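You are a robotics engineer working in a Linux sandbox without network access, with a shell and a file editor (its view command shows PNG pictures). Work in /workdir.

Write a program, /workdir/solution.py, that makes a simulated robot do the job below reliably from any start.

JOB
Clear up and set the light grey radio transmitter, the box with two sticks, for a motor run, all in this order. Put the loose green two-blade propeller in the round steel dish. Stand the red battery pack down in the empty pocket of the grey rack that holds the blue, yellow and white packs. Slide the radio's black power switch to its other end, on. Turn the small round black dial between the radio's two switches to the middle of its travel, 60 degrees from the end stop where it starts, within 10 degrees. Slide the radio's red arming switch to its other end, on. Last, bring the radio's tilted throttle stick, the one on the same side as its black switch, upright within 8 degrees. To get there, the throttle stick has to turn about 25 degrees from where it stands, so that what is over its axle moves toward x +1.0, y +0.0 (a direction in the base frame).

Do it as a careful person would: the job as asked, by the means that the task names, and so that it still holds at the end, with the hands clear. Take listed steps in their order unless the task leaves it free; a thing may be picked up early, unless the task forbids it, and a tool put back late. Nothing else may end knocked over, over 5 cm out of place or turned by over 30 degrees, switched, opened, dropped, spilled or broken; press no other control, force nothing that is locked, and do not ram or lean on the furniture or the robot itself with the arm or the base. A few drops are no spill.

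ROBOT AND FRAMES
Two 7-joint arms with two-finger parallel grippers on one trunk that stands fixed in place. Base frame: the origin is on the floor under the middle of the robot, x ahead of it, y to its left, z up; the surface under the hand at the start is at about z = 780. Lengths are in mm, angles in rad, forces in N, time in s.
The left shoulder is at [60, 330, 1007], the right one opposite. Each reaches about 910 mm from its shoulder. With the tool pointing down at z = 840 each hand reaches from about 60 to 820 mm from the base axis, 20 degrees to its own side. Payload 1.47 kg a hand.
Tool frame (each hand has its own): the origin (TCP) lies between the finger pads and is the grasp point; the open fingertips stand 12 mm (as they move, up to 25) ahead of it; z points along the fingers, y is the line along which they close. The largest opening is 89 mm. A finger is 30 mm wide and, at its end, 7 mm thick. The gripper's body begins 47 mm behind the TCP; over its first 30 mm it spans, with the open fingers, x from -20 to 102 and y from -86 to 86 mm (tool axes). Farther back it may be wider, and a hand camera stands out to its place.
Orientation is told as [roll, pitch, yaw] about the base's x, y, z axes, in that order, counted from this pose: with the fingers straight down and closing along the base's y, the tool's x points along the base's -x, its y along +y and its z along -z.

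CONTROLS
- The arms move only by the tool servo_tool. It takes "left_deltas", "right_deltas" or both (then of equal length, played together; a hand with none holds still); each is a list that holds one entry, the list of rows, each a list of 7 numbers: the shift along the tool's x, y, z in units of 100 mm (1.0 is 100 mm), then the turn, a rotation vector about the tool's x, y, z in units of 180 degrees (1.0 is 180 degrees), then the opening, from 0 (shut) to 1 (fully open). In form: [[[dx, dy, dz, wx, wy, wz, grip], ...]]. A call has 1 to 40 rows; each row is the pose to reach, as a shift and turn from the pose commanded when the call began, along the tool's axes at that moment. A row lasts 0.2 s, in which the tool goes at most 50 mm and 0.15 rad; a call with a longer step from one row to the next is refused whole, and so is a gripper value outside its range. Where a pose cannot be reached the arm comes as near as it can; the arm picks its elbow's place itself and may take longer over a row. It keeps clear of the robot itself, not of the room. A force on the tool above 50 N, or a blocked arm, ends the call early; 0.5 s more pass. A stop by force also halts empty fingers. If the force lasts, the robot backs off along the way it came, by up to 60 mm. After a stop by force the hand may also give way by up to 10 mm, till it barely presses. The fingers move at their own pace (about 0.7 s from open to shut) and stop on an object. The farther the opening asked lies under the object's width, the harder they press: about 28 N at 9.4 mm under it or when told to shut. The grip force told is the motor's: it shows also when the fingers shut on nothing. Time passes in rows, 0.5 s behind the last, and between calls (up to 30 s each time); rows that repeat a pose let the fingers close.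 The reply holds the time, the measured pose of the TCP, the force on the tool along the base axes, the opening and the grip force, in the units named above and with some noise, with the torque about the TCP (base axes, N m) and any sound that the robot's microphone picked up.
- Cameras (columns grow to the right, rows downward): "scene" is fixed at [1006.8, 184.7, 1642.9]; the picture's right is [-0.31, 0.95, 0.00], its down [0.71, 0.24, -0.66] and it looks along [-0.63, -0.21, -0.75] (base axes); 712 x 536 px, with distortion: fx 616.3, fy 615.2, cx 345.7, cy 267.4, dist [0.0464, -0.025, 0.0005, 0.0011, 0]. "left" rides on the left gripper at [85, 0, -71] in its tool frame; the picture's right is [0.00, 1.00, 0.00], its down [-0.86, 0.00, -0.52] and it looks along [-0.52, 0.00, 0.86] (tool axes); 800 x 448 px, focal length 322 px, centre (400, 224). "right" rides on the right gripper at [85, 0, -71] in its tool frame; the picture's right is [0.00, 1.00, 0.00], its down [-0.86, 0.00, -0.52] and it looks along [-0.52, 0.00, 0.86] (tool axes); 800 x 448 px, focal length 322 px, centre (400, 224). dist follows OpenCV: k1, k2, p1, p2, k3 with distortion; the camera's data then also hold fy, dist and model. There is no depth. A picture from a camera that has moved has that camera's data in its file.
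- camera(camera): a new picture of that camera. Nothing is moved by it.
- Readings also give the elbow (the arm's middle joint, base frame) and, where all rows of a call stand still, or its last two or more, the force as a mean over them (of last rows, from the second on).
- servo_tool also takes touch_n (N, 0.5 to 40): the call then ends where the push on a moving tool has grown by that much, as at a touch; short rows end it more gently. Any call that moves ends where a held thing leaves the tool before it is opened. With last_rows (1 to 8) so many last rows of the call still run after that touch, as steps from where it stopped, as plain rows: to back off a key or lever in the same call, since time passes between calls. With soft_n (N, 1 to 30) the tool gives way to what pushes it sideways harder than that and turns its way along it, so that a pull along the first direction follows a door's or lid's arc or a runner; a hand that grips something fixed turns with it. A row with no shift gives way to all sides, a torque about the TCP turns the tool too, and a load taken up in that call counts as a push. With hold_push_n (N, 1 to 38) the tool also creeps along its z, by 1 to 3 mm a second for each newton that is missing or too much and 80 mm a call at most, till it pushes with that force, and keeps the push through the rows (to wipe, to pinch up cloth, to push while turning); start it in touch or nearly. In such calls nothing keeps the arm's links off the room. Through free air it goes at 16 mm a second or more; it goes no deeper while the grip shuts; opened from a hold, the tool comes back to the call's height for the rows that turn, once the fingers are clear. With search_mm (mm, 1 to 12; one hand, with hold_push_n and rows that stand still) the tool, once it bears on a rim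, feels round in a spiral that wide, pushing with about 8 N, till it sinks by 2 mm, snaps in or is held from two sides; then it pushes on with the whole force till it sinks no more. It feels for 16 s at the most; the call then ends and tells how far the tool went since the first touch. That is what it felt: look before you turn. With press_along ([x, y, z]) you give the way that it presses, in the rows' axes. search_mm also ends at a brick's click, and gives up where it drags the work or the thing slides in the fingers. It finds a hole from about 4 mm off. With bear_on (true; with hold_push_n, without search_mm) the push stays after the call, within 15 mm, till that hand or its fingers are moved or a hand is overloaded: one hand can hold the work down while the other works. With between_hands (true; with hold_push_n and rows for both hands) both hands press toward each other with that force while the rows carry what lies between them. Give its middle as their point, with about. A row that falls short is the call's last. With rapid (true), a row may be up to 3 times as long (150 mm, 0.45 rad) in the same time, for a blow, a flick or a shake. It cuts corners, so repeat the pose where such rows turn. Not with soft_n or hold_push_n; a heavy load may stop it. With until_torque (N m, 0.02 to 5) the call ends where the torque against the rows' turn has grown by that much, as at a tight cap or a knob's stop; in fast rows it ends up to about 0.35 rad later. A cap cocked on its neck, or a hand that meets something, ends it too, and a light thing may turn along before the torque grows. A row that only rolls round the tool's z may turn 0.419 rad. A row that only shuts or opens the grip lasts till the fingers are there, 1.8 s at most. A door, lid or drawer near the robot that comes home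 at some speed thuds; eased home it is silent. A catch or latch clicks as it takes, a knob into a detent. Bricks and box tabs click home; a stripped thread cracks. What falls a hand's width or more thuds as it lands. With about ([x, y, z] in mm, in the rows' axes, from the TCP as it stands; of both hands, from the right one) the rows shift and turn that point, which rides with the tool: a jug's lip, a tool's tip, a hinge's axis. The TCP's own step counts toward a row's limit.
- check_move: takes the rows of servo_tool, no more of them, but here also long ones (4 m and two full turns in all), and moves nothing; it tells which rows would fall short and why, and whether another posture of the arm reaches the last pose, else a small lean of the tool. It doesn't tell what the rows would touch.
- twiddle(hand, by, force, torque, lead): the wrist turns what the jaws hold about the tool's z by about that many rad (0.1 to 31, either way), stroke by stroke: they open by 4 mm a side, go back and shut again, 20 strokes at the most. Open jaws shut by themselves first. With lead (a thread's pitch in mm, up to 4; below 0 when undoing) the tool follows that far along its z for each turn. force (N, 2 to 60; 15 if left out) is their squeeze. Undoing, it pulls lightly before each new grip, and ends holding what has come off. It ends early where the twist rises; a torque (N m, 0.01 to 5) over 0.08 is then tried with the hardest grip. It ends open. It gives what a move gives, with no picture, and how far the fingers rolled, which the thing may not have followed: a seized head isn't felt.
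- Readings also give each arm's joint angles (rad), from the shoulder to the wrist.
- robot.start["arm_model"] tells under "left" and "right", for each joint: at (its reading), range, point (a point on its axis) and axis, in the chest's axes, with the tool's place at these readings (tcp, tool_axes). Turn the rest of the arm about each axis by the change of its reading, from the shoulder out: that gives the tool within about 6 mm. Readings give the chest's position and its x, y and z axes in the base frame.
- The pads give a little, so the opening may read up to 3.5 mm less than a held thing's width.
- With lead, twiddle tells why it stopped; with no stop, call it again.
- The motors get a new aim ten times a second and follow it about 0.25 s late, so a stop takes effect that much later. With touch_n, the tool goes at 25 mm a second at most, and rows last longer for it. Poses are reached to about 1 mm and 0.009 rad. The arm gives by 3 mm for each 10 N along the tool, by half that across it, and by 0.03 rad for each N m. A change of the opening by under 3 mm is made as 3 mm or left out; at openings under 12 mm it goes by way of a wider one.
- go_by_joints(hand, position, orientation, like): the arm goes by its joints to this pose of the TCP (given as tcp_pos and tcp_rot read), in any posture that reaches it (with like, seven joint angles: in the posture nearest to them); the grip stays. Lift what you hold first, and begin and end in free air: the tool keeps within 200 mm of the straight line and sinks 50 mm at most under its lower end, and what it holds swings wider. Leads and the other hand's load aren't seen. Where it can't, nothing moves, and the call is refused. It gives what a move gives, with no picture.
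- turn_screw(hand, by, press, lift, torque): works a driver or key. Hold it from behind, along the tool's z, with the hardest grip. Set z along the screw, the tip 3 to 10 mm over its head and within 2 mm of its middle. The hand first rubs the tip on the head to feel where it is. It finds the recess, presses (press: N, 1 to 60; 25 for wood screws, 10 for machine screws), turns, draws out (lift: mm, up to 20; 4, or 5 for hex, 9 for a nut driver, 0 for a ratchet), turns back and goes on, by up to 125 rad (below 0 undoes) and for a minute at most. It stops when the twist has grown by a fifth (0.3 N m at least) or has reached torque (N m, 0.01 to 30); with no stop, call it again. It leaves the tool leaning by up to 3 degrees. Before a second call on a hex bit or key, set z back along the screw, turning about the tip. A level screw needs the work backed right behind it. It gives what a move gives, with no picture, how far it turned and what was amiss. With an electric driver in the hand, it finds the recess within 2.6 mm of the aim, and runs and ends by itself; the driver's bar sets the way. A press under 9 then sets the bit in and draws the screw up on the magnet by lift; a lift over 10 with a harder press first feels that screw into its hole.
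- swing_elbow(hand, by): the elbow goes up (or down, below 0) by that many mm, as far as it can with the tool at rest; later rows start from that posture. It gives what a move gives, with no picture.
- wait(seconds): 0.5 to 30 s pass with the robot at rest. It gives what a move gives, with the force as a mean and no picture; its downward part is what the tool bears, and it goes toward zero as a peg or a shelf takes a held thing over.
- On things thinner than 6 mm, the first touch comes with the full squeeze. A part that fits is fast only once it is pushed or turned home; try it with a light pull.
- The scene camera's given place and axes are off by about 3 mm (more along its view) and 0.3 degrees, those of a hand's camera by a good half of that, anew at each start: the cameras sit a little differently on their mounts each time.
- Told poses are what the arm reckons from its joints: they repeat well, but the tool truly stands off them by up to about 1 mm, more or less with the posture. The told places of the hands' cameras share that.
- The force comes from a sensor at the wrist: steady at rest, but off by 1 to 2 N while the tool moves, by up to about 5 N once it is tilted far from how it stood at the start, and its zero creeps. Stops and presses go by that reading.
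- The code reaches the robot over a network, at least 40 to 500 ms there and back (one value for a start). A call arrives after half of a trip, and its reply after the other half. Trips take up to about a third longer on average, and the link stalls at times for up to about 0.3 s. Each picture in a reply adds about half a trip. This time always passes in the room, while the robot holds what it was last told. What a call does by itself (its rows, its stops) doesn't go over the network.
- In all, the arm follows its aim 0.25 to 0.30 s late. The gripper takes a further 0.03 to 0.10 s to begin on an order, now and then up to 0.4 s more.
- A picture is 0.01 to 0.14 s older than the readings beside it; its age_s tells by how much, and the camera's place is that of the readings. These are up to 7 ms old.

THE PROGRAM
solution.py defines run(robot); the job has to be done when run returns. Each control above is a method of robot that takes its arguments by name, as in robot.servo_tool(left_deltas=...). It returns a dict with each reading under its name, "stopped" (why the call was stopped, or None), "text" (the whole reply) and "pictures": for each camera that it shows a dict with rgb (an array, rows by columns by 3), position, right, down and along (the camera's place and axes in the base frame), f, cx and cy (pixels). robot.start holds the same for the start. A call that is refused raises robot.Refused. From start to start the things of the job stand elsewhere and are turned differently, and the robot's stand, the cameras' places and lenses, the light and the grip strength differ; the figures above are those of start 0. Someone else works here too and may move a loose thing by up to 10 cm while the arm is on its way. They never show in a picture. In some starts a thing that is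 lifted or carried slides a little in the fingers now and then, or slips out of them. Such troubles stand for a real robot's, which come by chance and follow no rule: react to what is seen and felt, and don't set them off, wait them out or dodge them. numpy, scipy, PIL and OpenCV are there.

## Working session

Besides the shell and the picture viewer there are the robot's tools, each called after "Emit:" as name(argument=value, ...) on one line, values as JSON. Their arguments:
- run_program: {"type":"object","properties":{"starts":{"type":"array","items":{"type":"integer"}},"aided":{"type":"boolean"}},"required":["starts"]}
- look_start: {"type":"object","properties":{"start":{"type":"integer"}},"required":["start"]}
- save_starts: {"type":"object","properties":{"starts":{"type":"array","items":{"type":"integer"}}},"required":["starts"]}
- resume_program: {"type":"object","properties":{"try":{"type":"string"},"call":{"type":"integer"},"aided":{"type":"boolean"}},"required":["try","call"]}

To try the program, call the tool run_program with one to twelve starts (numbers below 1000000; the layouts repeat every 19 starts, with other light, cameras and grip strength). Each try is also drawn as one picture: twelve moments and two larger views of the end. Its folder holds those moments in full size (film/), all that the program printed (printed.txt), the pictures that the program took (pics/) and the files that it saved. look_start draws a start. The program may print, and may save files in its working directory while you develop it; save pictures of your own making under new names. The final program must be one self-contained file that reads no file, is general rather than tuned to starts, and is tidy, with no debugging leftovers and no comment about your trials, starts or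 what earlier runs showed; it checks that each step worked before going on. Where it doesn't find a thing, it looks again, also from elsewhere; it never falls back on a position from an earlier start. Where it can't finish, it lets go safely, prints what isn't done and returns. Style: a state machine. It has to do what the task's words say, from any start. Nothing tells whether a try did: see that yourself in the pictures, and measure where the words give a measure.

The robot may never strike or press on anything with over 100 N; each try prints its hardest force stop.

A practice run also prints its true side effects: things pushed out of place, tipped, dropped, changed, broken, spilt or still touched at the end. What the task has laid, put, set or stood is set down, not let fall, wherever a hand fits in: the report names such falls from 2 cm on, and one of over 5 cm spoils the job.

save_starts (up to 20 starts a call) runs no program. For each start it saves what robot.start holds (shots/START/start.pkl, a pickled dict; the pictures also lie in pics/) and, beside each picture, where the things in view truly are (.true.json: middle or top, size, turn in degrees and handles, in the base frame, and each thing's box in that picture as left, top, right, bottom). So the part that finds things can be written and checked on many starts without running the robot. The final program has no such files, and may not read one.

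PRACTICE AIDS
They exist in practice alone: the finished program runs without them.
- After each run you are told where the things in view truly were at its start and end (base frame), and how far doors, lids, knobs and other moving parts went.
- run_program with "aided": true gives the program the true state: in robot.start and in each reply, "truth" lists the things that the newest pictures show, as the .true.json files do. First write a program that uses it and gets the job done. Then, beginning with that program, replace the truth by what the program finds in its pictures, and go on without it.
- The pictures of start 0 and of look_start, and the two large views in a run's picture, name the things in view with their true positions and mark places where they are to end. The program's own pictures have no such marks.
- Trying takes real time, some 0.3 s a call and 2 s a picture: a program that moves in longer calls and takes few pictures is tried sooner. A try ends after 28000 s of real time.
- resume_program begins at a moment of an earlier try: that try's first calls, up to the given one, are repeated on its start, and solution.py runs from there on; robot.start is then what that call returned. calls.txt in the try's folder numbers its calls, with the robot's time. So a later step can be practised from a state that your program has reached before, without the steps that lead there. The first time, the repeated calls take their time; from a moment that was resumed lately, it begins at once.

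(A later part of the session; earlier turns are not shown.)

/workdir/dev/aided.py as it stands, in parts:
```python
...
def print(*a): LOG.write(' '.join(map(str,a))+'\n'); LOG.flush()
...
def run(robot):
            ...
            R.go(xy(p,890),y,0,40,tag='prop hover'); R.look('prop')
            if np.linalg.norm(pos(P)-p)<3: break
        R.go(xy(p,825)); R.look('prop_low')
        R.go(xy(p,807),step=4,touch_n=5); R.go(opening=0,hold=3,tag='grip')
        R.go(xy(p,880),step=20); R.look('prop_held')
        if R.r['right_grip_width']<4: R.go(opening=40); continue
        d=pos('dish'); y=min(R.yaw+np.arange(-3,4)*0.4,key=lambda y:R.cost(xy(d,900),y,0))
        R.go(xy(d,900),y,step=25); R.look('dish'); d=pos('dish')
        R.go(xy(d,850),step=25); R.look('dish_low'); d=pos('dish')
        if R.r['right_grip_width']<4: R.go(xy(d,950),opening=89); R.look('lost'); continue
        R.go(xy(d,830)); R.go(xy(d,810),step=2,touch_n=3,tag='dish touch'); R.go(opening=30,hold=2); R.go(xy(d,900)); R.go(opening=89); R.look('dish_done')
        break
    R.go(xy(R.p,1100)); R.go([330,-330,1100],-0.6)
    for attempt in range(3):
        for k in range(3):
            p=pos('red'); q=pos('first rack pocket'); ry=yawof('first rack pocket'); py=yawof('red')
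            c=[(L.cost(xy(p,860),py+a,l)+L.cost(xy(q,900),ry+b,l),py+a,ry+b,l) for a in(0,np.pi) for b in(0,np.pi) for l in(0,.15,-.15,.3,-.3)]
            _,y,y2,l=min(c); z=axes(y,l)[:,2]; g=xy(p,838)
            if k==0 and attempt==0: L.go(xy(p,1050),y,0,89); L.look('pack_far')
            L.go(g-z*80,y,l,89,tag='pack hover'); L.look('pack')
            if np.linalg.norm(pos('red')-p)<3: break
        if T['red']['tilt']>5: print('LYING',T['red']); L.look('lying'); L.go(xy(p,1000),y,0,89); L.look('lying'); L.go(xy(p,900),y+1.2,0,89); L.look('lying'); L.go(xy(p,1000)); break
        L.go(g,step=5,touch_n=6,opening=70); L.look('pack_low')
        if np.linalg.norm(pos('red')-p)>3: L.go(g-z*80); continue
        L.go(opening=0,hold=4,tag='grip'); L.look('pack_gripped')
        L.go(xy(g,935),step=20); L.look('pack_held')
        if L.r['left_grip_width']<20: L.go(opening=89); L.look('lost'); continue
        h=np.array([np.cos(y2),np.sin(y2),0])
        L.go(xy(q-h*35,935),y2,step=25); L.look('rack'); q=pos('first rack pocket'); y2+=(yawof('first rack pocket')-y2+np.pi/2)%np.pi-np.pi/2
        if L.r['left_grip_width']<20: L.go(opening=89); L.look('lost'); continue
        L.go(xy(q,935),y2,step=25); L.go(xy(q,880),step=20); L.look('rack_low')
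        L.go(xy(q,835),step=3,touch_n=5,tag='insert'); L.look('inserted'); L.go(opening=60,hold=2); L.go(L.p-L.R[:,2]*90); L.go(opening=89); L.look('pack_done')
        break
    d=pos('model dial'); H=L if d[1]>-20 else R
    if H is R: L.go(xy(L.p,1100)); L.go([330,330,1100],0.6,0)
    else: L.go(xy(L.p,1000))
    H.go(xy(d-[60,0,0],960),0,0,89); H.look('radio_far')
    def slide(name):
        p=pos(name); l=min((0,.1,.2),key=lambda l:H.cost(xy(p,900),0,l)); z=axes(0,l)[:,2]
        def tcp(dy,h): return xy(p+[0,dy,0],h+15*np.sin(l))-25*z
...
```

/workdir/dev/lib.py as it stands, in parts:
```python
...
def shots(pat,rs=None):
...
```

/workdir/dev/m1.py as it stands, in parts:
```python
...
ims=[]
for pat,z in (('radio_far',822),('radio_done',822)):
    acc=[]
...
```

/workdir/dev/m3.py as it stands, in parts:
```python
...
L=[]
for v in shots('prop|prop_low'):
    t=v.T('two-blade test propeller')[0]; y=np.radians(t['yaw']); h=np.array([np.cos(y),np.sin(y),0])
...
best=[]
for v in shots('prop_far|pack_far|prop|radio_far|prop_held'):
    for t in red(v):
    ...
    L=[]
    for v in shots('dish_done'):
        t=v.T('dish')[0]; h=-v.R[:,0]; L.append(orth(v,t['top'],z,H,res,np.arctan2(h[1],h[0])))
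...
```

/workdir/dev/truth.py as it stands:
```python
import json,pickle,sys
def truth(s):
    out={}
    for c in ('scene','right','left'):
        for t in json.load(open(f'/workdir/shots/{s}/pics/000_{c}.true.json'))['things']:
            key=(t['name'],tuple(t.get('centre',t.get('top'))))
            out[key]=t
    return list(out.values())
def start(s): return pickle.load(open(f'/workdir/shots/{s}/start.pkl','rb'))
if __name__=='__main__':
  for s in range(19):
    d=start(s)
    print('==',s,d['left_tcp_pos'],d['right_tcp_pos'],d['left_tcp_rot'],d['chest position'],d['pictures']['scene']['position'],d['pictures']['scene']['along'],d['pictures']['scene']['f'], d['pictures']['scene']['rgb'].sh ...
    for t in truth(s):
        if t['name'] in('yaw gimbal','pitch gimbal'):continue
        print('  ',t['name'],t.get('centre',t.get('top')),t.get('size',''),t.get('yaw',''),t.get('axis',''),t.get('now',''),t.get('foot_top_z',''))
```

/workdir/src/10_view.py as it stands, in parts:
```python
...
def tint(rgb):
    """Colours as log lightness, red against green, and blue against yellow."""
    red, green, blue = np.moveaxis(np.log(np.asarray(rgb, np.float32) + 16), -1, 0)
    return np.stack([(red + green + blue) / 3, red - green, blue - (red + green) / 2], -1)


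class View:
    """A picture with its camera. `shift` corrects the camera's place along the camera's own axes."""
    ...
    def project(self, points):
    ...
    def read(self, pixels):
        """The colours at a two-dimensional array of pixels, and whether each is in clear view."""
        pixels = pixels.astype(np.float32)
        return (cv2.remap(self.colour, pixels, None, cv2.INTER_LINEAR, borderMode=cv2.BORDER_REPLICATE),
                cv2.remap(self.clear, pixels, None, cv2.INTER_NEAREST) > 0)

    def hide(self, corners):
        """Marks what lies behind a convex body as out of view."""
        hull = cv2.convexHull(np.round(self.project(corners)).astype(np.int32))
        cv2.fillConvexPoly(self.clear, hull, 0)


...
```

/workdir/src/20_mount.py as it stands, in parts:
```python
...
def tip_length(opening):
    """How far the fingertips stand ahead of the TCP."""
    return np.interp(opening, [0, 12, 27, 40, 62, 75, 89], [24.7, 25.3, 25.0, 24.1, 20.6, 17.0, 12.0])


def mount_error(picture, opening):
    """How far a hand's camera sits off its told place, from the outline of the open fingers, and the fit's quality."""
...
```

View /workdir/dev/a.jpg

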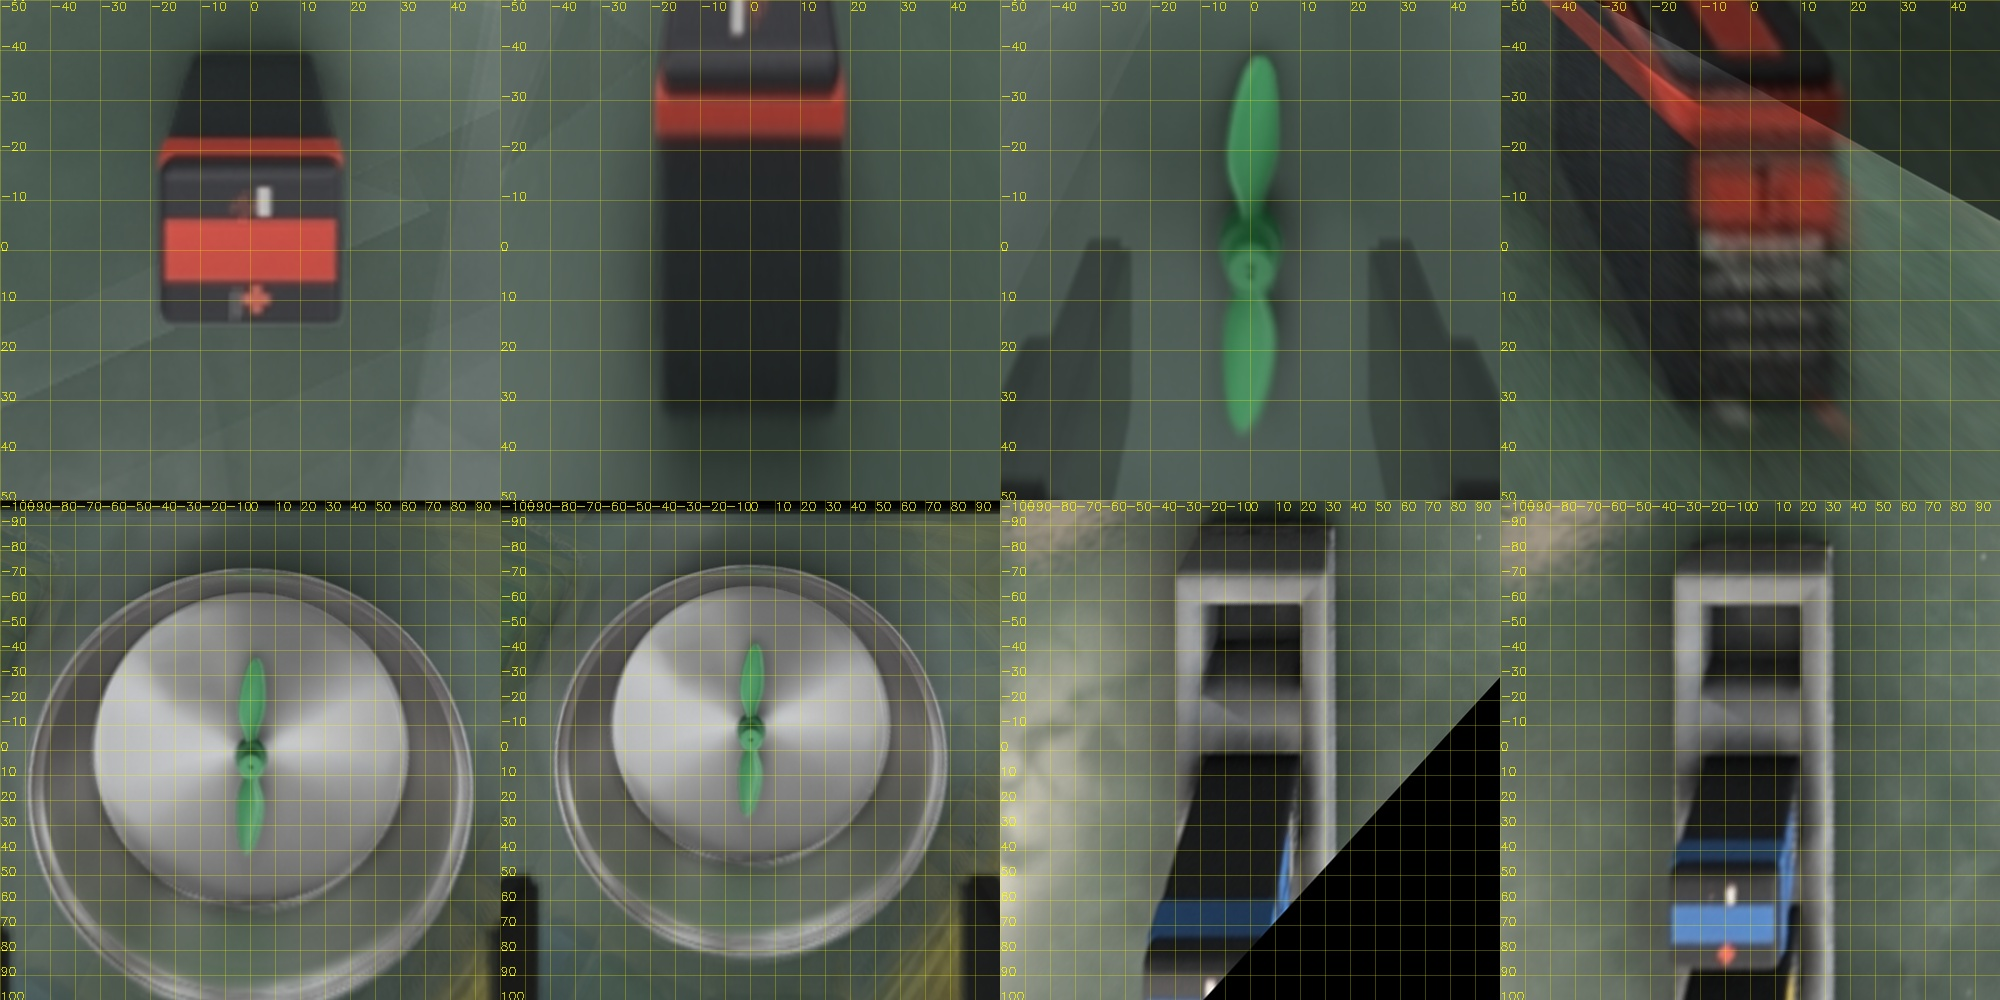

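```bash
cd /workdir
cat > src/00_head.py <<'E'
import itertools
from collections import Counter
from typing import NamedTuple

import cv2
import numpy as np
from scipy.optimize import least_squares
from scipy.spatial.transform import Rotation

TAU = 2 * np.pi
UP = np.array([0.0, 0.0, 1.0])
BENCH_Z = 780.0


def unit(vectors):
    return vectors / np.maximum(np.linalg.norm(vectors, axis=-1, keepdims=True), 1e-9)


def wrap(angle, period=TAU):
    return (angle + period / 2) % period - period / 2


def heading(yaw):
    return np.array([np.cos(yaw), np.sin(yaw), 0.0])


def turned(axis, angles):
    """Rotation matrices about one coordinate axis."""
    return Rotation.from_rotvec(np.multiply.outer(angles, np.eye(3)[axis])).as_matrix()


def corners(*spans):
    return np.array(list(itertools.product(*spans)), float)


def at_height(point, height):
    """The point that lies over another, `height` above the bench."""
    return np.array([point[0], point[1], BENCH_Z + height])

E
cat > src/30_models.py <<'E'


# ---------------------------------------------------------------------------------- what the things look like
# A model is a table of painted points, a row for each: place, normal, tint, and a rank from 0 to 1
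# by which it can be thinned out evenly. Things that stand have their origin on the bench.

BLACK, DARK, GREY, WHITE = (42, 42, 45), (70, 70, 72), (135, 135, 140), (200, 200, 200)
RED, ORANGE, YELLOW, GREEN, BLUE = (190, 62, 55), (200, 125, 40), (195, 165, 50), (55, 145, 78), (65, 120, 190)
BENCH, DISPLAY = (76, 93, 84), (155, 175, 160)

PACK_SIZE = np.array([33.0, 38.0, 72.0])
POCKET_FLOOR, POCKET_PITCH, RACK_TOP = 6.0, 60.0, 28.0
DISH_FLOOR, DISH_FLOOR_RADIUS, DISH_RIM, DISH_RIM_RADIUS = 14.0, 62.0, 43.0, 75.0
RADIO_FACE, KNOB_TOP, DIAL_TOP = 42.0, 54.0, 58.0
THROTTLE_PIVOT, STICK_LENGTH = np.array([-46.0, 52.0, 38.0]), 46.0


def scatter(count, first, second):
    """Two coordinates spread evenly over their spans, as are any first few of them."""
    fraction = (np.outer([0.7548777, 0.5698403], np.arange(count)) + 0.5) % 1
    return np.interp(fraction[0], (0, 1), first), np.interp(fraction[1], (0, 1), second)


def face(place, normal, colour, *marks):
    """Points of one colour; each mark is a mask of points and the colour that those have instead."""
    points = np.stack(np.broadcast_arrays(*place), -1)
    rgb = np.tile(colour, (len(points), 1))
    for where, paint in marks:
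        rgb[where] = paint
    return np.c_[points, np.broadcast_to(normal, points.shape), tint(rgb), np.linspace(0, 1, len(points), endpoint=False)]


def moved(model, shift, turn=np.eye(3)):
    return np.c_[model[:, :3] @ turn.T + shift, model[:, 3:6] @ turn.T, model[:, 6:]]


def outline(length, width, height, count, sides=range(4)):
    """The bench round a box: beside its foot on the near sides, and past its top on the far sides."""
    parts = []
    for side in sides:
        out, half = np.roll([length / 2, width / 2], side)
        x, y = scatter(count, (out + 1, out + 12), (-half, half))
        strips = np.r_[face((x, y, 0), (1, 0, 0), BENCH), face((x, y, height), (-1, 0, 0), BENCH)]
        parts.append(moved(strips, 0, turned(2, side * TAU / 4)))
    return np.concatenate(parts)


def propeller_model():
    x, y = scatter(900, (-46, 46), (-13, 13))
    blades = np.hypot((np.abs(x) - 21) / 17, y / 5.2) < 1
    return face((x, y, 6), UP, BENCH, (blades | (np.hypot(x, y) < 5.5), GREEN))


def pack_model(colour):
    """A battery pack about its middle."""
    x, y = scatter(500, (-15, 15), (-18, 18))
    ends = [face((x, y, 36), UP, BLACK, ((np.abs(x) < 6.2) & (np.abs(y) < 17), colour)), face((x, y, -36), -UP, BLACK)[:200]]
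    u, z = scatter(250, (-1, 1), (-35, 34))
    band, label = (z > 23) & (z < 31), (z > 3) & (z < 17)
    half = np.r_[face((16, 18 * u, z), (1, 0, 0), BLACK, (band, colour)),
                 face((15 * u, 18.5, z), (0, 1, 0), BLACK, (z < 3, DARK), (band | label, colour))]
    return np.concatenate(ends + [half, moved(half, 0, turned(2, np.pi))])


def resting_pack_model(turn):
    size = np.abs(turn @ PACK_SIZE)
    return np.r_[moved(pack_model(RED), UP * size[2] / 2, turn), outline(*size, 100)]


def rack_model():
    """The rack about its empty pocket, with the other packs along x."""
    x, y = scatter(900, (-30, 30), (-31, 31))
    parts = [face((x, y, RACK_TOP - 2), UP, GREY, ((np.abs(x) < 18.5) & (np.abs(y) < 21), DARK)),
             outline(60, 62, RACK_TOP, 150, sides=(1, 2, 3))]
    for pocket, colour in enumerate((BLUE, YELLOW, WHITE), 1):
        pack = pack_model(colour)
        parts.append(moved(pack[pack[:, 2] > 15], (pocket * POCKET_PITCH, 0, POCKET_FLOOR + 36)))
    return np.concatenate(parts)


def radio_model():
    """The radio about its dial, with the aerial along x."""
    x, y = scatter(6000, (-112, -5), (-83, 83))
    edge = np.maximum(np.abs(x + 91.9) - 12.9, np.abs(y) - 35)
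    gimbal = np.hypot(x - THROTTLE_PIVOT[0], np.abs(y) - THROTTLE_PIVOT[1])
    panel = face((x, y, RADIO_FACE), UP, GREY, (edge < 0, DARK), (edge < -1.6, DISPLAY), (gimbal < 24.8, BLACK))
    x, y = scatter(900, (-5, 28), (-83, 83))
    controls = (np.hypot(x, y) < 9) | ((np.abs(x - 10) < 5) & (np.abs(np.abs(y) - 54) < 13))
    return np.r_[panel[(gimbal > 17) | (panel[:, 9] < 0.2)], face((x, y, RADIO_FACE + 3), UP, GREY, (controls, DARK)),
                 moved(outline(147, 172, RADIO_FACE, 250), (-43, 0, 0))]


class Thing(NamedTuple):
    """A model, and a spot on it (place, radius and change of tint) that stands out from around it."""
    name: str
    model: np.ndarray
    spot: tuple
    spot_radius: float
    spot_tint: tuple
    least_match: float


PROPELLER = Thing("green propeller", propeller_model(), (0, 0, 6), 12, (0, -1, 0), 0.6)
PACK = Thing("red pack", resting_pack_model(np.eye(3)), (0, 0, 70), 10, (0, 1, 0), 0.6)
PACK_ON_SIDE = Thing("red pack", resting_pack_model(turned(1, TAU / 4)), (27, 0, 30), 10, (0, 1, 0), 0.6)
PACK_ON_LABEL = Thing("red pack", resting_pack_model(turned(1, TAU / 4) @ turned(2, TAU / 4)), (20, 0, 35), 10, (0, 1, 0), 0.6)
RACK = Thing("rack", rack_model(), (POCKET_PITCH, 0, 76), 10, (0, -0.4, 1), 0.6)
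RADIO = Thing("radio", radio_model(), (-46, 52, 42), 22, (-1, 0, 0), 0.6)
E
cat > src/40_find.py <<'E'


# ---------------------------------------------------------------------------------- finding things

class Sighting(NamedTuple):
    """Where a thing is on the bench, and how well the picture matched it."""
    thing: Thing
    pose: np.ndarray
    match: float

    @property
    def yaw(self):
        return self.pose[2]

    def point(self, x=0.0, y=0.0, z=0.0):
        return at_height(self.pose, 0) + turned(2, self.yaw) @ [x, y, z]


def on_bench(poses):
    """The turns and origins of poses given as x, y and yaw."""
    return turned(2, poses[:, 2]), np.c_[poses[:, :2], np.full(len(poses), BENCH_Z)]


def likeness(view, model, turns, origins):
    """For each placing of a model, how well its colours agree with the picture: 1 at best."""
    back = turns.transpose(0, 2, 1)
    points = model[:, :3] @ back + origins[:, None]
    facing = np.sum(model[:, 3:6] @ back * unit(view.position - points), -1) > 0.08
    seen, clear = view.read(view.project(points))
    weight = (facing & clear)[..., None].astype(np.float32)
    count = weight.sum(1, keepdims=True) + 1e-3
    seen, painted = ((colours - (colours * weight).sum(1, keepdims=True) / count) * weight * np.float32([1, 1.4, 1.4])
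                     for colours in (seen, model[:, 6:9].astype(np.float32)))
    shared, seen_power, painted_power = (np.einsum("mnc,mnc->m", a, b) for a, b in ((seen, painted), (seen, seen), (painted, painted)))
    agreement = shared / (0.7 * np.sqrt(seen_power * painted_power) + 0.15 * (seen_power + painted_power) + 1e-3)
    return agreement * np.minimum(1, count.ravel() / (0.4 * facing.sum(1) + 1))


def climb(rate, starts, steps, rounds):
    """Pattern search for the highest rating from several starts at once. Returns the best end and its rating."""
    best = np.array(starts, float)
    steps = np.tile(np.array(steps, float), (len(best), 1))
    pattern = corners(*[(0, -1, 1)] * best.shape[1])
    for _ in range(rounds):
        trials = best[:, None] + steps[:, None] * pattern
        ratings = rate(trials.reshape(-1, best.shape[1])).reshape(len(best), -1)
        choice = ratings.argmax(1)
        best = trials[np.arange(len(best)), choice]
        steps[choice == 0] /= 2
    return best[ratings.max(1).argmax()], ratings.max()


def plan_view(view, height):
    """The picture spread out over the level at a height: the places, their colours and which of them show."""
    x, y = np.meshgrid(np.arange(120, 980, PLAN_STEP), np.arange(-780, 780, PLAN_STEP), indexing="ij")
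    places = np.stack([x, y, np.full_like(x, BENCH_Z + height)], -1)
    return places, *view.read(view.project(places))


def peaks(response, count, apart):
    size = 2 * int(apart / PLAN_STEP) + 1
    rows, columns = np.nonzero((response >= cv2.dilate(response, np.ones((size, size)))) & (response > 0))
    order = np.argsort(-response[rows, columns])[:count]
    return rows[order], columns[order]


def spots(view, thing):
    """Places where the picture has something like the spot that marks a thing."""
    places, colours, clear = plan_view(view, thing.spot[2])
    level, clear = (colours @ np.float32(thing.spot_tint)) * clear, clear.astype(np.float32)
    inner, outer = (cv2.GaussianBlur(level, (0, 0), size) / (cv2.GaussianBlur(clear, (0, 0), size) + 1e-4)
                    for size in np.array([0.6, 1.6]) * thing.spot_radius / PLAN_STEP)
    return places[peaks((inner - outer) * clear, 16, thing.spot_radius)][:, :2]


def settle(view, thing, starts):
    """The best sighting of a thing near any of these poses."""
    sparse = thing.model[thing.model[:, 9] < 400 / len(thing.model)]
    size = np.ptp(thing.model[:, 0]) / 2
    rough = lambda poses: likeness(view, sparse, *on_bench(poses))
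    starts = starts[np.argsort(-rough(starts))[:8]]
    pose, _ = climb(rough, starts, [4, 4, 4 / size], 7)
    return Sighting(thing, *climb(lambda poses: likeness(view, thing.model, *on_bench(poses)), [pose], [1, 1, 1 / size], 9))


def search(view, thing):
    """The best sighting of a thing anywhere in a picture."""
    yaws = np.arange(40) * TAU / 40
    offsets = (turned(2, yaws) @ thing.spot)[:, :2]
    starts = [np.c_[spot - offsets, yaws] for spot in spots(view, thing)]
    return settle(view, thing, np.concatenate(starts)) if starts else Sighting(thing, np.zeros(3), 0.0)


PLAN_STEP = 2.5
E
python - <<'E'
import re
s=open('/workdir/src/10_view.py').read()
s=s.replace('''    def hide(self, corners):
        """Marks what lies behind a convex body as out of view."""
        hull = cv2.convexHull(np.round(self.project(corners)).astype(np.int32))''','''    def hide(self, body):
        """Marks what lies behind a convex body, given by its corners, as out of view."""
        hull = cv2.convexHull(np.round(self.project(body)).astype(np.int32))''')
open('/workdir/src/10_view.py','w').write('\n'+s+'\n')
s=open('/workdir/src/20_mount.py').read()
s+='''


def finger_bodies(opening):
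    """The corners of convex bodies that enclose the fingers, in the tool frame."""
    inner, tip = opening / 2 - 1, tip_length(opening) + 1
    finger = np.r_[corners((-16, 16), (inner, inner + 11), [tip]), corners((-20, 20), (inner, inner + 20), [tip - 55])]
    link = np.r_[corners((-20, 20), (inner, inner + 20), [tip - 40]), corners((-20, 20), (inner - 10, 75), [-62])]
    return [body * [1, side, 1] for body in (finger, link) for side in (-1, 1)]
'''
open('/workdir/src/20_mount.py','w').write(s)
s=open('/workdir/dev/lib.py').read()
s=s.replace("                yield v","                for b in finger_bodies(v.width): v.hide(b@v.R.T+v.tcp)\n                yield v")
s+='''
def startviews(ss=range(19)):
    for s in ss:
        d=start(s); T=truth(s)
        for c in ('scene','left','right'):
            p=d['pictures'][c]
            v=View(p) if c=='scene' else View(p,mount_error(p,d[c+'_grip_width'])[0])
            if c!='scene':
                R=Rotation.from_euler('xyz',d[c+'_tcp_rot']).as_matrix()@np.diag([-1.,1,-1])
                for b in finger_bodies(d[c+'_grip_width']): v.hide(b@R.T+d[c+'_tcp_pos'])
            v.rgb=p['rgb']; v.name=f'{s}/{c}'; v.T=lambda n,T=T:[t for t in T if t['name']==n]; v.kind=c
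            yield v
def true_pose(v,name):
    if name=='PROPELLER': t=v.T('two-blade test propeller'); per=np.pi
    if name=='PACK': t=[t for t in v.T('flight pack') if t['centre'][2]<819 and t['tilt']<3]; per=np.pi
    if name=='RACK': t=v.T('first rack pocket'); per=TAU
    if name=='DISH': t=v.T('dish'); per=1e-9
    if name=='RADIO':
        t=v.T('model dial'); r=v.T('radio transmitter'); per=TAU
        if t: t=[dict(t[0],yaw=r[0]['yaw']+90 if r else 0)]
    if not t: return None,per
    t=t[0]; return np.r_[t.get('centre',t.get('top'))[:2],np.radians(t['yaw'])],per
'''
open('/workdir/dev/lib.py','w').write(s)
E
cd dev; cat > t1.py <<'E'
from lib import *
import time
names=sys.argv[1].split(',')
def rep(label,views,name):
    good=[];bad=[];t0=time.time();n=0
    for v in views:
        S=search(v,globals()[name]); p,per=true_pose(v,name); n+=1
        if p is None: bad.append((round(float(S.match),2),v.name,'notruth',S.pose[:2].round().tolist())); continue
        e=np.r_[S.pose[:2]-p[:2],np.degrees(wrap(S.pose[2]-p[2],per))]
        if np.hypot(*e[:2])<15 and abs(e[2])<25: good.append(np.r_[S.match,e])
        else: bad.append((round(float(S.match),2),v.name,round(float(settle(v,globals()[name],p[None]).match),2)))
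    g=np.array(good).reshape(-1,4); bad.sort(key=lambda b:-b[0])
    if len(g): print(name,label,'good',len(g),'/',n,'match',np.percentile(g[:,0],[0,10,50]).round(2),'rms',np.sqrt((g[:,1:]**2).mean(0)).round(1),'max',np.abs(g[:,1:]).max(0).round(1),'t %.2f'%((time.time()-t0)/n))
    print('     bad',bad[:5])
SV=list(startviews())
for name in names:
    rep('scene',[v for v in SV if v.kind=='scene'],name); rep('hands',[v for v in SV if v.kind!='scene'],name)
    for pat in dict(PROPELLER=['prop_far','prop','prop_low'],PACK=['pack_far','pack','pack_low'],RACK=['pack_far','pack_done'],DISH=['prop_far','dish','dish_low','dish_done'],RADIO=['radio_far','radio_done','sw_hover|sw_done','dial_hover|dial_done','thr_hover|thr_done'])[name]: rep(pat,shots(pat),name)
E
(OMP_NUM_THREADS=1 python t1.py PROPELLER,PACK > o1.txt 2>&1 & OMP_NUM_THREADS=1 python t1.py RACK,RADIO > o2.txt 2>&1; wait); cat o1.txt o2.txt
```

```text
PROPELLER scene good 19 / 19 match [0.3  0.49 0.55] rms [5.  6.  2.3] max [ 8.9 12.9  4.7] t 0.24
     bad []
PROPELLER hands good 31 / 38 match [0.48 0.58 0.7 ] rms [1.6 3.4 1.8] max [4.1 8.3 3.3] t 0.20
     bad [(0.3, '17/left', 0.0), (0.29, '1/left', 0.0), (0.29, '14/left', 0.0), (0.26, '0/left', 0.0), (0.26, '5/left', 0.0)]
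PROPELLER prop_far good 13 / 13 match [0.64 0.67 0.77] rms [1.  1.  1.9] max [1.8 2.  2.8] t 0.22
     bad []
PROPELLER prop good 14 / 14 match [0.69 0.7  0.73] rms [0.7 1.3 1.6] max [1.6 2.3 2.4] t 0.20
     bad []
PROPELLER prop_low good 13 / 14 match [0.59 0.62 0.73] rms [1.8 1.7 1.7] max [3.2 3.6 2.1] t 0.20
     bad [(0.54, '005_start11/03_prop_low.pkl', 0.7)]
PACK scene good 17 / 19 match [0.54 0.58 0.66] rms [5.1 5.  2.6] max [10.8 10.4  6. ] t 0.32
     bad [(0.7, '10/scene', 0.71), (0.42, '14/scene', 0.47)]
PACK hands good 28 / 38 match [0.72 0.74 0.79] rms [1.3 1.  2.3] max [3.6 2.4 6.9] t 0.29
     bad [(0.61, '10/left', 0.75), (0.58, '9/right', 0.42), (0.57, '1/right', 0.44), (0.57, '14/right', 0.23), (0.56, '7/right', 0.0)]
PACK pack_far good 13 / 13 match [0.75 0.83 0.85] rms [0.6 0.8 0.5] max [1.1 1.7 1.2] t 0.26
     bad []
PACK pack good 14 / 15 match [0.74 0.8  0.88] rms [0.5 0.5 0.4] max [0.9 1.  0.7] t 0.26
     bad [(0.53, '004_start5/15_pack.pkl', 'notruth', [441.0, 82.0])]
PACK pack_low good 14 / 14 match [0.56 0.64 0.81] rms [0.6 0.6 0.5] max [1.1 1.  1. ] t 0.24
     bad []
RACK scene good 14 / 19 match [0.67 0.69 0.73] rms [5.2 3.5 0.7] max [11.4  7.6  1.9] t 0.45
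     bad [(0.64, '14/scene', 0.47), (0.63, '17/scene', 0.61), (0.59, '5/scene', 0.59), (0.58, '3/scene', 0.65), (0.51, '16/scene', 0.59)]
RACK hands good 28 / 38 match [0.55 0.69 0.78] rms [2.6 2.5 1.2] max [7.3 7.5 3.9] t 0.37
     bad [(0.56, '5/right', 0.6), (0.54, '0/left', 0.59), (0.54, '1/right', 0.78), (0.49, '2/left', 0.72), (0.49, '15/right', 0.74)]
RACK pack_far good 8 / 13 match [0.71 0.73 0.8 ] rms [1.1 0.9 0.4] max [1.7 1.7 0.7] t 0.40
     bad [(0.51, '005_start2/08_pack_far.pkl', 0.79), (0.51, '005_start6/08_pack_far.pkl', 0.81), (0.4, '004_start12/08_pack_far.pkl', 0.0), (0.36, '004_start0/08_pack_far.pkl', 0.77), (0.3, '005_start11/08_pack_far.pkl', 0.0)]
RACK pack_done good 6 / 12 match [0.53 0.57 0.67] rms [0.7 0.7 0.3] max [1.1 1.  0.5] t 0.39
     bad [(0.62, '005_start10/16_pack_done.pkl', 0.53), (0.62, '005_start3/16_pack_done.pkl', 0.53), (0.61, '005_start2/16_pack_done.pkl', 0.51), (0.58, '005_start6/21_pack_done.pkl', 0.54), (0.58, '005_start8/16_pack_done.pkl', 0.57)]
RADIO scene good 19 / 19 match [0.69 0.74 0.77] rms [4.6 4.9 0.3] max [10.5 10.6  0.8] t 0.63
     bad []
RADIO hands good 37 / 38 match [0.79 0.8  0.82] rms [1.6 1.2 0.4] max [4.  2.3 1.3] t 0.53
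     bad [(0.61, '4/right', 0.79)]
RADIO radio_far good 13 / 13 match [0.77 0.79 0.81] rms [0.8 0.9 0.2] max [2.1 1.8 0.4] t 0.48
     bad []
RADIO radio_done good 12 / 12 match [0.77 0.78 0.8 ] rms [0.9 0.7 0.4] max [2.2 1.4 0.6] t 0.49
     bad []
RADIO sw_hover|sw_done good 29 / 50 match [0.71 0.73 0.76] rms [0.7 0.8 0.5] max [1.9 1.8 0.8] t 0.64
     bad [(0.74, '004_start5/21_sw_hover.pkl', 0.76), (0.74, '004_start5/22_sw_done.pkl', 0.76), (0.71, '005_start4/22_sw_hover.pkl', 0.77), (0.7, '005_start1/22_sw_hover.pkl', 0.77), (0.67, '005_start7/22_sw_done.pkl', 0.73)]
RADIO dial_hover|dial_done good 20 / 25 match [0.67 0.68 0.72] rms [0.8 0.8 0.3] max [2.5 2.  0.7] t 0.57
     bad [(0.66, '005_start3/20_dial_hover.pkl', 0.71), (0.64, '005_start11/20_dial_hover.pkl', 0.74), (0.64, '004_start0/21_dial_done.pkl', 0.72), (0.63, '005_start7/23_dial_hover.pkl', 0.74), (0.6, '004_start12/21_dial_done.pkl', 0.74)]
RADIO thr_hover|thr_done good 12 / 24 match [0.75 0.77 0.77] rms [0.8 0.8 0.4] max [2.  1.8 0.7] t 0.62
     bad [(0.65, '005_start10/24_thr_hover.pkl', 0.75), (0.65, '005_start11/24_thr_hover.pkl', 0.74), (0.64, '005_start4/24_thr_hover.pkl', 0.75), (0.64, '005_start7/27_thr_hover.pkl', 0.73), (0.63, '005_start6/29_thr_hover.pkl', 0.74)]
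```

```bash
cd /workdir; python - <<'E'
s=open('src/30_models.py').read()
a=s.index('class Thing(')
s=s[:a]+'''def dish_model():
    reach, angle = scatter(1200, (0, 1), (0, TAU))
    out = np.stack([np.cos(angle), np.sin(angle), 0 * angle], -1)

    def band(radii, heights):
        return (out * np.interp(reach, (0, 1), radii)[:, None] + np.outer(np.interp(reach, (0, 1), heights), UP)).T

    return np.r_[face(band((20, DISH_FLOOR_RADIUS), (DISH_FLOOR, DISH_FLOOR)), UP, STEEL),
                 face(band((DISH_FLOOR_RADIUS + 1, DISH_RIM_RADIUS), (DISH_FLOOR + 2, DISH_RIM)), 0.4 * UP - out, DULL_STEEL),
                 face(band((DISH_RIM_RADIUS + 3, DISH_RIM_RADIUS + 20), (DISH_RIM, DISH_RIM)), UP, BENCH)]


def bottle_model():
    """The spray bottle, with its nozzle along x."""
    height, angle = scatter(900, (0, 1), (0, TAU))
    out = np.stack([np.cos(angle), np.sin(angle), 0 * angle], -1)
    z = height * BOTTLE_HEIGHT
    radius = np.interp(z, (0, 105, 145, BOTTLE_HEIGHT), (30, 30, 13, 13))
    body = face((out * radius[:, None] + np.outer(z, UP)).T, out, WHITE, ((z > 160) & (z < 180), ORANGE))
    return np.r_[body[z < 215], face((out * (40 + 15 * height[:, None]) + UP * 20).T, UP, BENCH)[:300]]


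class Thing(NamedTuple):
    """A model, and spots on it that stand out from around them: each a place, a radius and a change of tint."""
    name: str
    model: np.ndarray
    spots: list
    sure_match: float


REDDER, GREENER, BLUER, YELLOWER, DARKER = (0, 1, 0), (0, -1, 0), (0, -0.4, 1), (0, 0, -1), (-1, 0, 0)
PROPELLER = Thing("green propeller", propeller_model(), [((0, 0, 6), 12, GREENER)], 0.55)
DISH = Thing("steel dish", dish_model(), [((0, 0, DISH_FLOOR), 50, (0.5, 1, 0))], 0.6)
BOTTLE = Thing("spray bottle", bottle_model(), [((0, 0, 170), 14, (0, 1, -1))], 0.6)
PACK = Thing("red pack", resting_pack_model(np.eye(3)), [((0, 0, 70), 10, REDDER)], 0.68)
PACK_ON_SIDE = Thing("red pack", resting_pack_model(turned(1, TAU / 4)), [((27, 0, 30), 10, REDDER)], 0.68)
PACK_ON_LABEL = Thing("red pack", resting_pack_model(turned(1, TAU / 4) @ turned(2, TAU / 4)), [((18, 0, 35), 10, REDDER)], 0.68)
RACK = Thing("rack", rack_model(), [((POCKET_PITCH, 0, 74), 10, BLUER), ((2 * POCKET_PITCH, 0, 74), 10, YELLOWER)], 0.68)
RADIO = Thing("radio", radio_model(), [((-46, side * 52, RADIO_FACE), 22, DARKER) for side in (-1, 1)], 0.68)
'''
s=s.replace('BENCH, DISPLAY = (76, 93, 84), (155, 175, 160)','BENCH, DISPLAY, STEEL, DULL_STEEL = (76, 93, 84), (155, 175, 160), (150, 148, 150), (98, 95, 95)')
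s=s.replace('THROTTLE_PIVOT, STICK','BOTTLE_HEIGHT = 230.0\nTHROTTLE_PIVOT, STICK')
open('src/30_models.py','w').write(s)
s=open('src/40_find.py').read()
s=s.replace('return agreement * np.minimum(1, count.ravel() / (0.4 * facing.sum(1) + 1))','return agreement * np.interp(count.ravel() / (facing.sum(1) + 1), (0.1, 0.35, 0.7, 1), (0, 0.85, 0.97, 1))')
a=s.index('def spots(')
s=s[:a]+'''def find_spots(view, height, radius, change):
    """Places at a height where the picture has a spot of that size and change of tint."""
    places, colours, clear = plan_view(view, height)
    level, clear = (colours @ np.float32(change)) * clear, clear.astype(np.float32)
    inner, outer = (cv2.GaussianBlur(level, (0, 0), size) / (cv2.GaussianBlur(clear, (0, 0), size) + 1e-4)
                    for size in np.array([0.6, 1.6]) * radius / PLAN_STEP)
    response = (inner - outer) * clear
    rows, columns = np.nonzero((response >= cv2.dilate(response, np.ones((9, 9)))) & (response > 0))
    return places[rows, columns, :2][np.argsort(-response[rows, columns])[:14]]


def settle(view, thing, starts):
    """The best sighting of a thing near any of these poses."""
    sparse = thing.model[thing.model[:, 9] < 400 / len(thing.model)]
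    steps = np.array([1, 1, 2 / np.ptp(thing.model[:, 0])])
    poses, _ = climb(lambda poses: likeness(view, sparse, *on_bench(poses)), starts, 6 * steps, 8)
    poses, matches = climb(lambda poses: likeness(view, thing.model, *on_bench(poses)), poses[:2], steps, 8)
    return Sighting(thing, poses[0], matches[0])


def search(view, thing):
    """The best sighting of a thing anywhere in a picture."""
    yaws = np.arange(40) * TAU / 40
    sparse = thing.model[thing.model[:, 9] < 400 / len(thing.model)]
    starts = []
    for place, radius, change in thing.spots:
        for rank, spot in enumerate(find_spots(view, place[2], radius, change)):
            poses = np.c_[spot - (turned(2, yaws) @ place)[:, :2], yaws]
            matches = likeness(view, sparse, *on_bench(poses))
            bests = np.flatnonzero((matches >= np.roll(matches, 1)) & (matches >= np.roll(matches, -1)))
            starts += [(matches[best] + 0.2 / (1 + rank), poses[best]) for best in bests]
    starts.sort(key=lambda start: -start[0])
    return settle(view, thing, [pose for _, pose in starts[:20]] or [np.zeros(3)])
'''
a=s.index('def peaks(');b=s.index('def find_spots(')
s=s[:a]+s[b:]
s=s.replace('''Returns the best end and its rating."""''','''Returns the ends and their ratings, best first."""''').replace('''    return best[ratings.max(1).argmax()], ratings.max()''','''    order = np.argsort(-ratings.max(1))
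    return best[order], ratings.max(1)[order]''')
s=s.replace('class Sighting(','PLAN_STEP = 2.5\n\n\nclass Sighting(')
open('src/40_find.py','w').write(s)
s=open('dev/lib.py').read()
s=s.replace("    if name=='RADIO':","    if name=='BOTTLE': t=[dict(centre=t['pivot'],yaw=0) for t in v.T('alcohol spray bottle trigger')]; per=1e-9\n    if name=='RADIO':")
open('dev/lib.py','w').write(s)
s=open('dev/t1.py').read()
s=s.replace("dict(PROP","dict(BOTTLE=['prop_far'],PROP").replace("np.hypot(*e[:2])<15","np.hypot(*e[:2])<(35 if name=='BOTTLE' else 18)").replace("'max',","'mean',g[:,1:].mean(0).round(1),'max',")
open('dev/t1.py','w').write(s)
E
cd dev; (OMP_NUM_THREADS=1 python t1.py DISH,BOTTLE,PACK > o1.txt 2>&1 & OMP_NUM_THREADS=1 python t1.py RACK,RADIO > o2.txt 2>&1; wait); cat o1.txt o2.txt
```

```text
DISH scene good 15 / 19 match [0.57 0.57 0.66] rms [3.7 5.8 0. ] mean [ 1.3 -2.3  0. ] max [ 8.5 14.1  0. ] t 0.77
     bad [(0.57, '1/scene', 0.49), (0.46, '14/scene', 0.53), (0.41, '7/scene', 0.4), (0.41, '10/scene', 0.39)]
DISH hands good 1 / 38 match [0.66 0.66 0.66] rms [2.4 3.1 0. ] mean [ 2.4 -3.1  0. ] max [2.4 3.1 0. ] t 0.80
     bad [(0.69, '9/right', 0.54), (0.68, '6/left', 0.28), (0.68, '15/left', 0.23), (0.66, '0/right', 0.51), (0.63, '5/right', 0.48)]
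     bad [(0.69, '004_start12/01_prop_far.pkl', 0.53), (0.65, '005_start4/01_prop_far.pkl', 0.48), (0.65, '005_start9/01_prop_far.pkl', 0.46), (0.64, '004_start5/01_prop_far.pkl', 0.64), (0.63, '005_start10/01_prop_far.pkl', 0.0)]
DISH dish good 5 / 13 match [0.37 0.4  0.49] rms [2.  3.8 0. ] mean [-1.6  1.6  0. ] max [3.8 6.5 0. ] t 0.70
     bad [(0.56, '005_start8/05_dish.pkl', 0.42), (0.51, '005_start3/05_dish.pkl', 0.42), (0.5, '005_start1/05_dish.pkl', 0.36), (0.42, '005_start6/05_dish.pkl', 0.37), (0.4, '005_start4/05_dish.pkl', 0.35)]
DISH dish_low good 4 / 13 match [0.41 0.42 0.48] rms [1.8 2.9 0. ] mean [-1.7 -0.1 -0. ] max [2.2 3.9 0. ] t 0.69
     bad [(0.48, '005_start1/06_dish_low.pkl', 0.35), (0.41, '005_start4/06_dish_low.pkl', 0.3), (0.37, '005_start6/06_dish_low.pkl', 0.15), (0.37, '005_start8/06_dish_low.pkl', 0.26), (0.32, '005_start7/09_dish_low.pkl', 0.38)]
DISH dish_done good 8 / 13 match [0.45 0.46 0.52] rms [1.6 1.5 0. ] mean [-0.8  0.4  0. ] max [3.8 3.6 0. ] t 0.64
     bad [(0.56, '005_start8/07_dish_done.pkl', 0.5), (0.51, '005_start1/07_dish_done.pkl', 0.4), (0.4, '004_start5/07_dish_done.pkl', 0.38), (0.38, '005_start2/07_dish_done.pkl', 0.41), (0.35, '005_start4/07_dish_done.pkl', 0.41)]
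BOTTLE scene good 5 / 19 match [0.62 0.62 0.65] rms [ 2.5 29.5  0. ] mean [ -0.2 -29.3   0. ] max [ 3.9 33.9  0. ] t 0.69
     bad [(0.7, '1/scene', 'notruth', [256.0, -612.0]), (0.69, '5/scene', 0.67), (0.68, '14/scene', 0.37), (0.67, '11/scene', 0.36), (0.67, '12/scene', 0.35)]
BOTTLE hands good 1 / 38 match [0.57 0.57 0.57] rms [ 1.1 33.2  0. ] mean [  1.1 -33.2  -0. ] max [ 1.1 33.2  0. ] t 0.68
     bad [(0.55, '10/right', 0.22), (0.54, '5/right', 0.41), (0.53, '0/right', -0.01), (0.52, '18/right', 'notruth', [780.0, -36.0]), (0.51, '6/left', 0.0)]
BOTTLE prop_far good 4 / 13 match [0.45 0.46 0.57] rms [ 2.5 26.1  0. ] mean [ -0.6 -23.8   0. ] max [ 3.5 34.   0. ] t 0.69
     bad [(0.65, '005_start4/01_prop_far.pkl', 0.35), (0.56, '005_start7/01_prop_far.pkl', 0.42), (0.55, '004_start0/01_prop_far.pkl', 0.14), (0.5, '005_start9/01_prop_far.pkl', 0.27), (0.47, '005_start6/01_prop_far.pkl', 0.2)]
PACK scene good 19 / 19 match [0.47 0.56 0.66] rms [6.2 4.8 3.4] mean [ 1.5 -0.7 -0. ] max [16.5 10.5 10.4] t 0.70
     bad []
PACK hands good 29 / 38 match [0.72 0.74 0.79] rms [1.2 1.  2.3] mean [ 0.3 -0.1  0.1] max [3.6 2.4 7. ] t 0.60
     bad [(0.58, '9/right', 0.29), (0.57, '1/right', 0.38), (0.57, '14/right', 0.35), (0.56, '7/right', 0.0), (0.56, '8/right', 0.0)]
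PACK pack_far good 13 / 13 match [0.75 0.83 0.85] rms [0.6 0.9 0.6] mean [ 0.4 -0.   0.1] max [1.1 1.7 1. ] t 0.55
     bad []
PACK pack good 14 / 15 match [0.74 0.81 0.88] rms [0.5 0.5 0.5] mean [ 0.2 -0.1  0. ] max [0.9 1.  0.8] t 0.55
     bad [(0.53, '004_start5/15_pack.pkl', 'notruth', [442.0, 82.0])]
PACK pack_low good 14 / 14 match [0.56 0.64 0.8 ] rms [0.7 0.6 0.5] mean [-0.1 -0.1  0.1] max [1.1 1.  1.1] t 0.57
     bad []
RACK scene good 14 / 19 match [0.67 0.69 0.73] rms [5.2 3.5 0.7] mean [ 2.4 -0.9 -0. ] max [11.3  7.4  1.9] t 0.84
     bad [(0.58, '3/scene', 0.65), (0.56, '17/scene', 0.61), (0.51, '5/scene', 0.59), (0.49, '16/scene', 0.59), (0.47, '14/scene', 0.47)]
RACK hands good 28 / 38 match [0.56 0.68 0.77] rms [2.9 3.8 1.5] mean [-0.9 -1.4  0. ] max [ 7.6 14.4  5.4] t 0.77
     bad [(0.64, '7/right', 0.77), (0.63, '13/right', 0.75), (0.57, '9/right', 0.71), (0.54, '5/right', 0.56), (0.52, '17/right', 0.56)]
RACK pack_far good 8 / 13 match [0.7  0.73 0.8 ] rms [1.1 1.  0.4] mean [-0.4 -0.4 -0. ] max [1.8 2.  0.7] t 0.82
     bad [(0.54, '005_start2/08_pack_far.pkl', 0.72), (0.42, '005_start6/08_pack_far.pkl', 0.73), (0.42, '004_start12/08_pack_far.pkl', 0.0), (0.37, '004_start0/08_pack_far.pkl', 0.67), (0.31, '005_start11/08_pack_far.pkl', 0.0)]
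RACK pack_done good 6 / 12 match [0.52 0.57 0.65] rms [2.5 3.9 2.3] mean [ 0.7 -1.3  0.9] max [5.8 9.4 5.5] t 0.76
     bad [(0.58, '005_start10/16_pack_done.pkl', 0.5), (0.58, '005_start3/16_pack_done.pkl', 0.5), (0.57, '005_start2/16_pack_done.pkl', 0.48), (0.54, '005_start6/21_pack_done.pkl', 0.51), (0.54, '005_start8/16_pack_done.pkl', 0.54)]
RADIO scene good 19 / 19 match [0.69 0.74 0.77] rms [4.6 4.9 0.3] mean [ 0.9 -0.9  0.1] max [10.5 10.6  0.8] t 1.11
     bad []
RADIO hands good 38 / 38 match [0.75 0.78 0.81] rms [1.5 1.1 0.3] mean [ 0.2  0.1 -0. ] max [4.  2.2 0.8] t 1.03
     bad []
RADIO radio_far good 13 / 13 match [0.77 0.79 0.81] rms [0.8 0.9 0.2] mean [ 0.3  0.2 -0. ] max [2.1 1.8 0.4] t 1.11
     bad []
RADIO radio_done good 12 / 12 match [0.77 0.78 0.8 ] rms [0.9 0.7 0.4] mean [ 0.5 -0.1 -0.2] max [2.2 1.4 0.6] t 1.10
     bad []
RADIO sw_hover|sw_done good 50 / 50 match [0.69 0.7  0.72] rms [0.7 0.9 0.4] mean [0.3 0.2 0.1] max [2.2 2.5 0.8] t 1.06
     bad []
RADIO dial_hover|dial_done good 25 / 25 match [0.67 0.68 0.71] rms [0.7 0.9 0.3] mean [ 0.2  0.  -0. ] max [2.5 2.  0.7] t 1.05
     bad []
RADIO thr_hover|thr_done good 24 / 24 match [0.68 0.71 0.74] rms [0.9 0.9 0.5] mean [ 0.5 -0.2 -0.4] max [2.2 2.5 1. ] t 1.05
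     bad []
```

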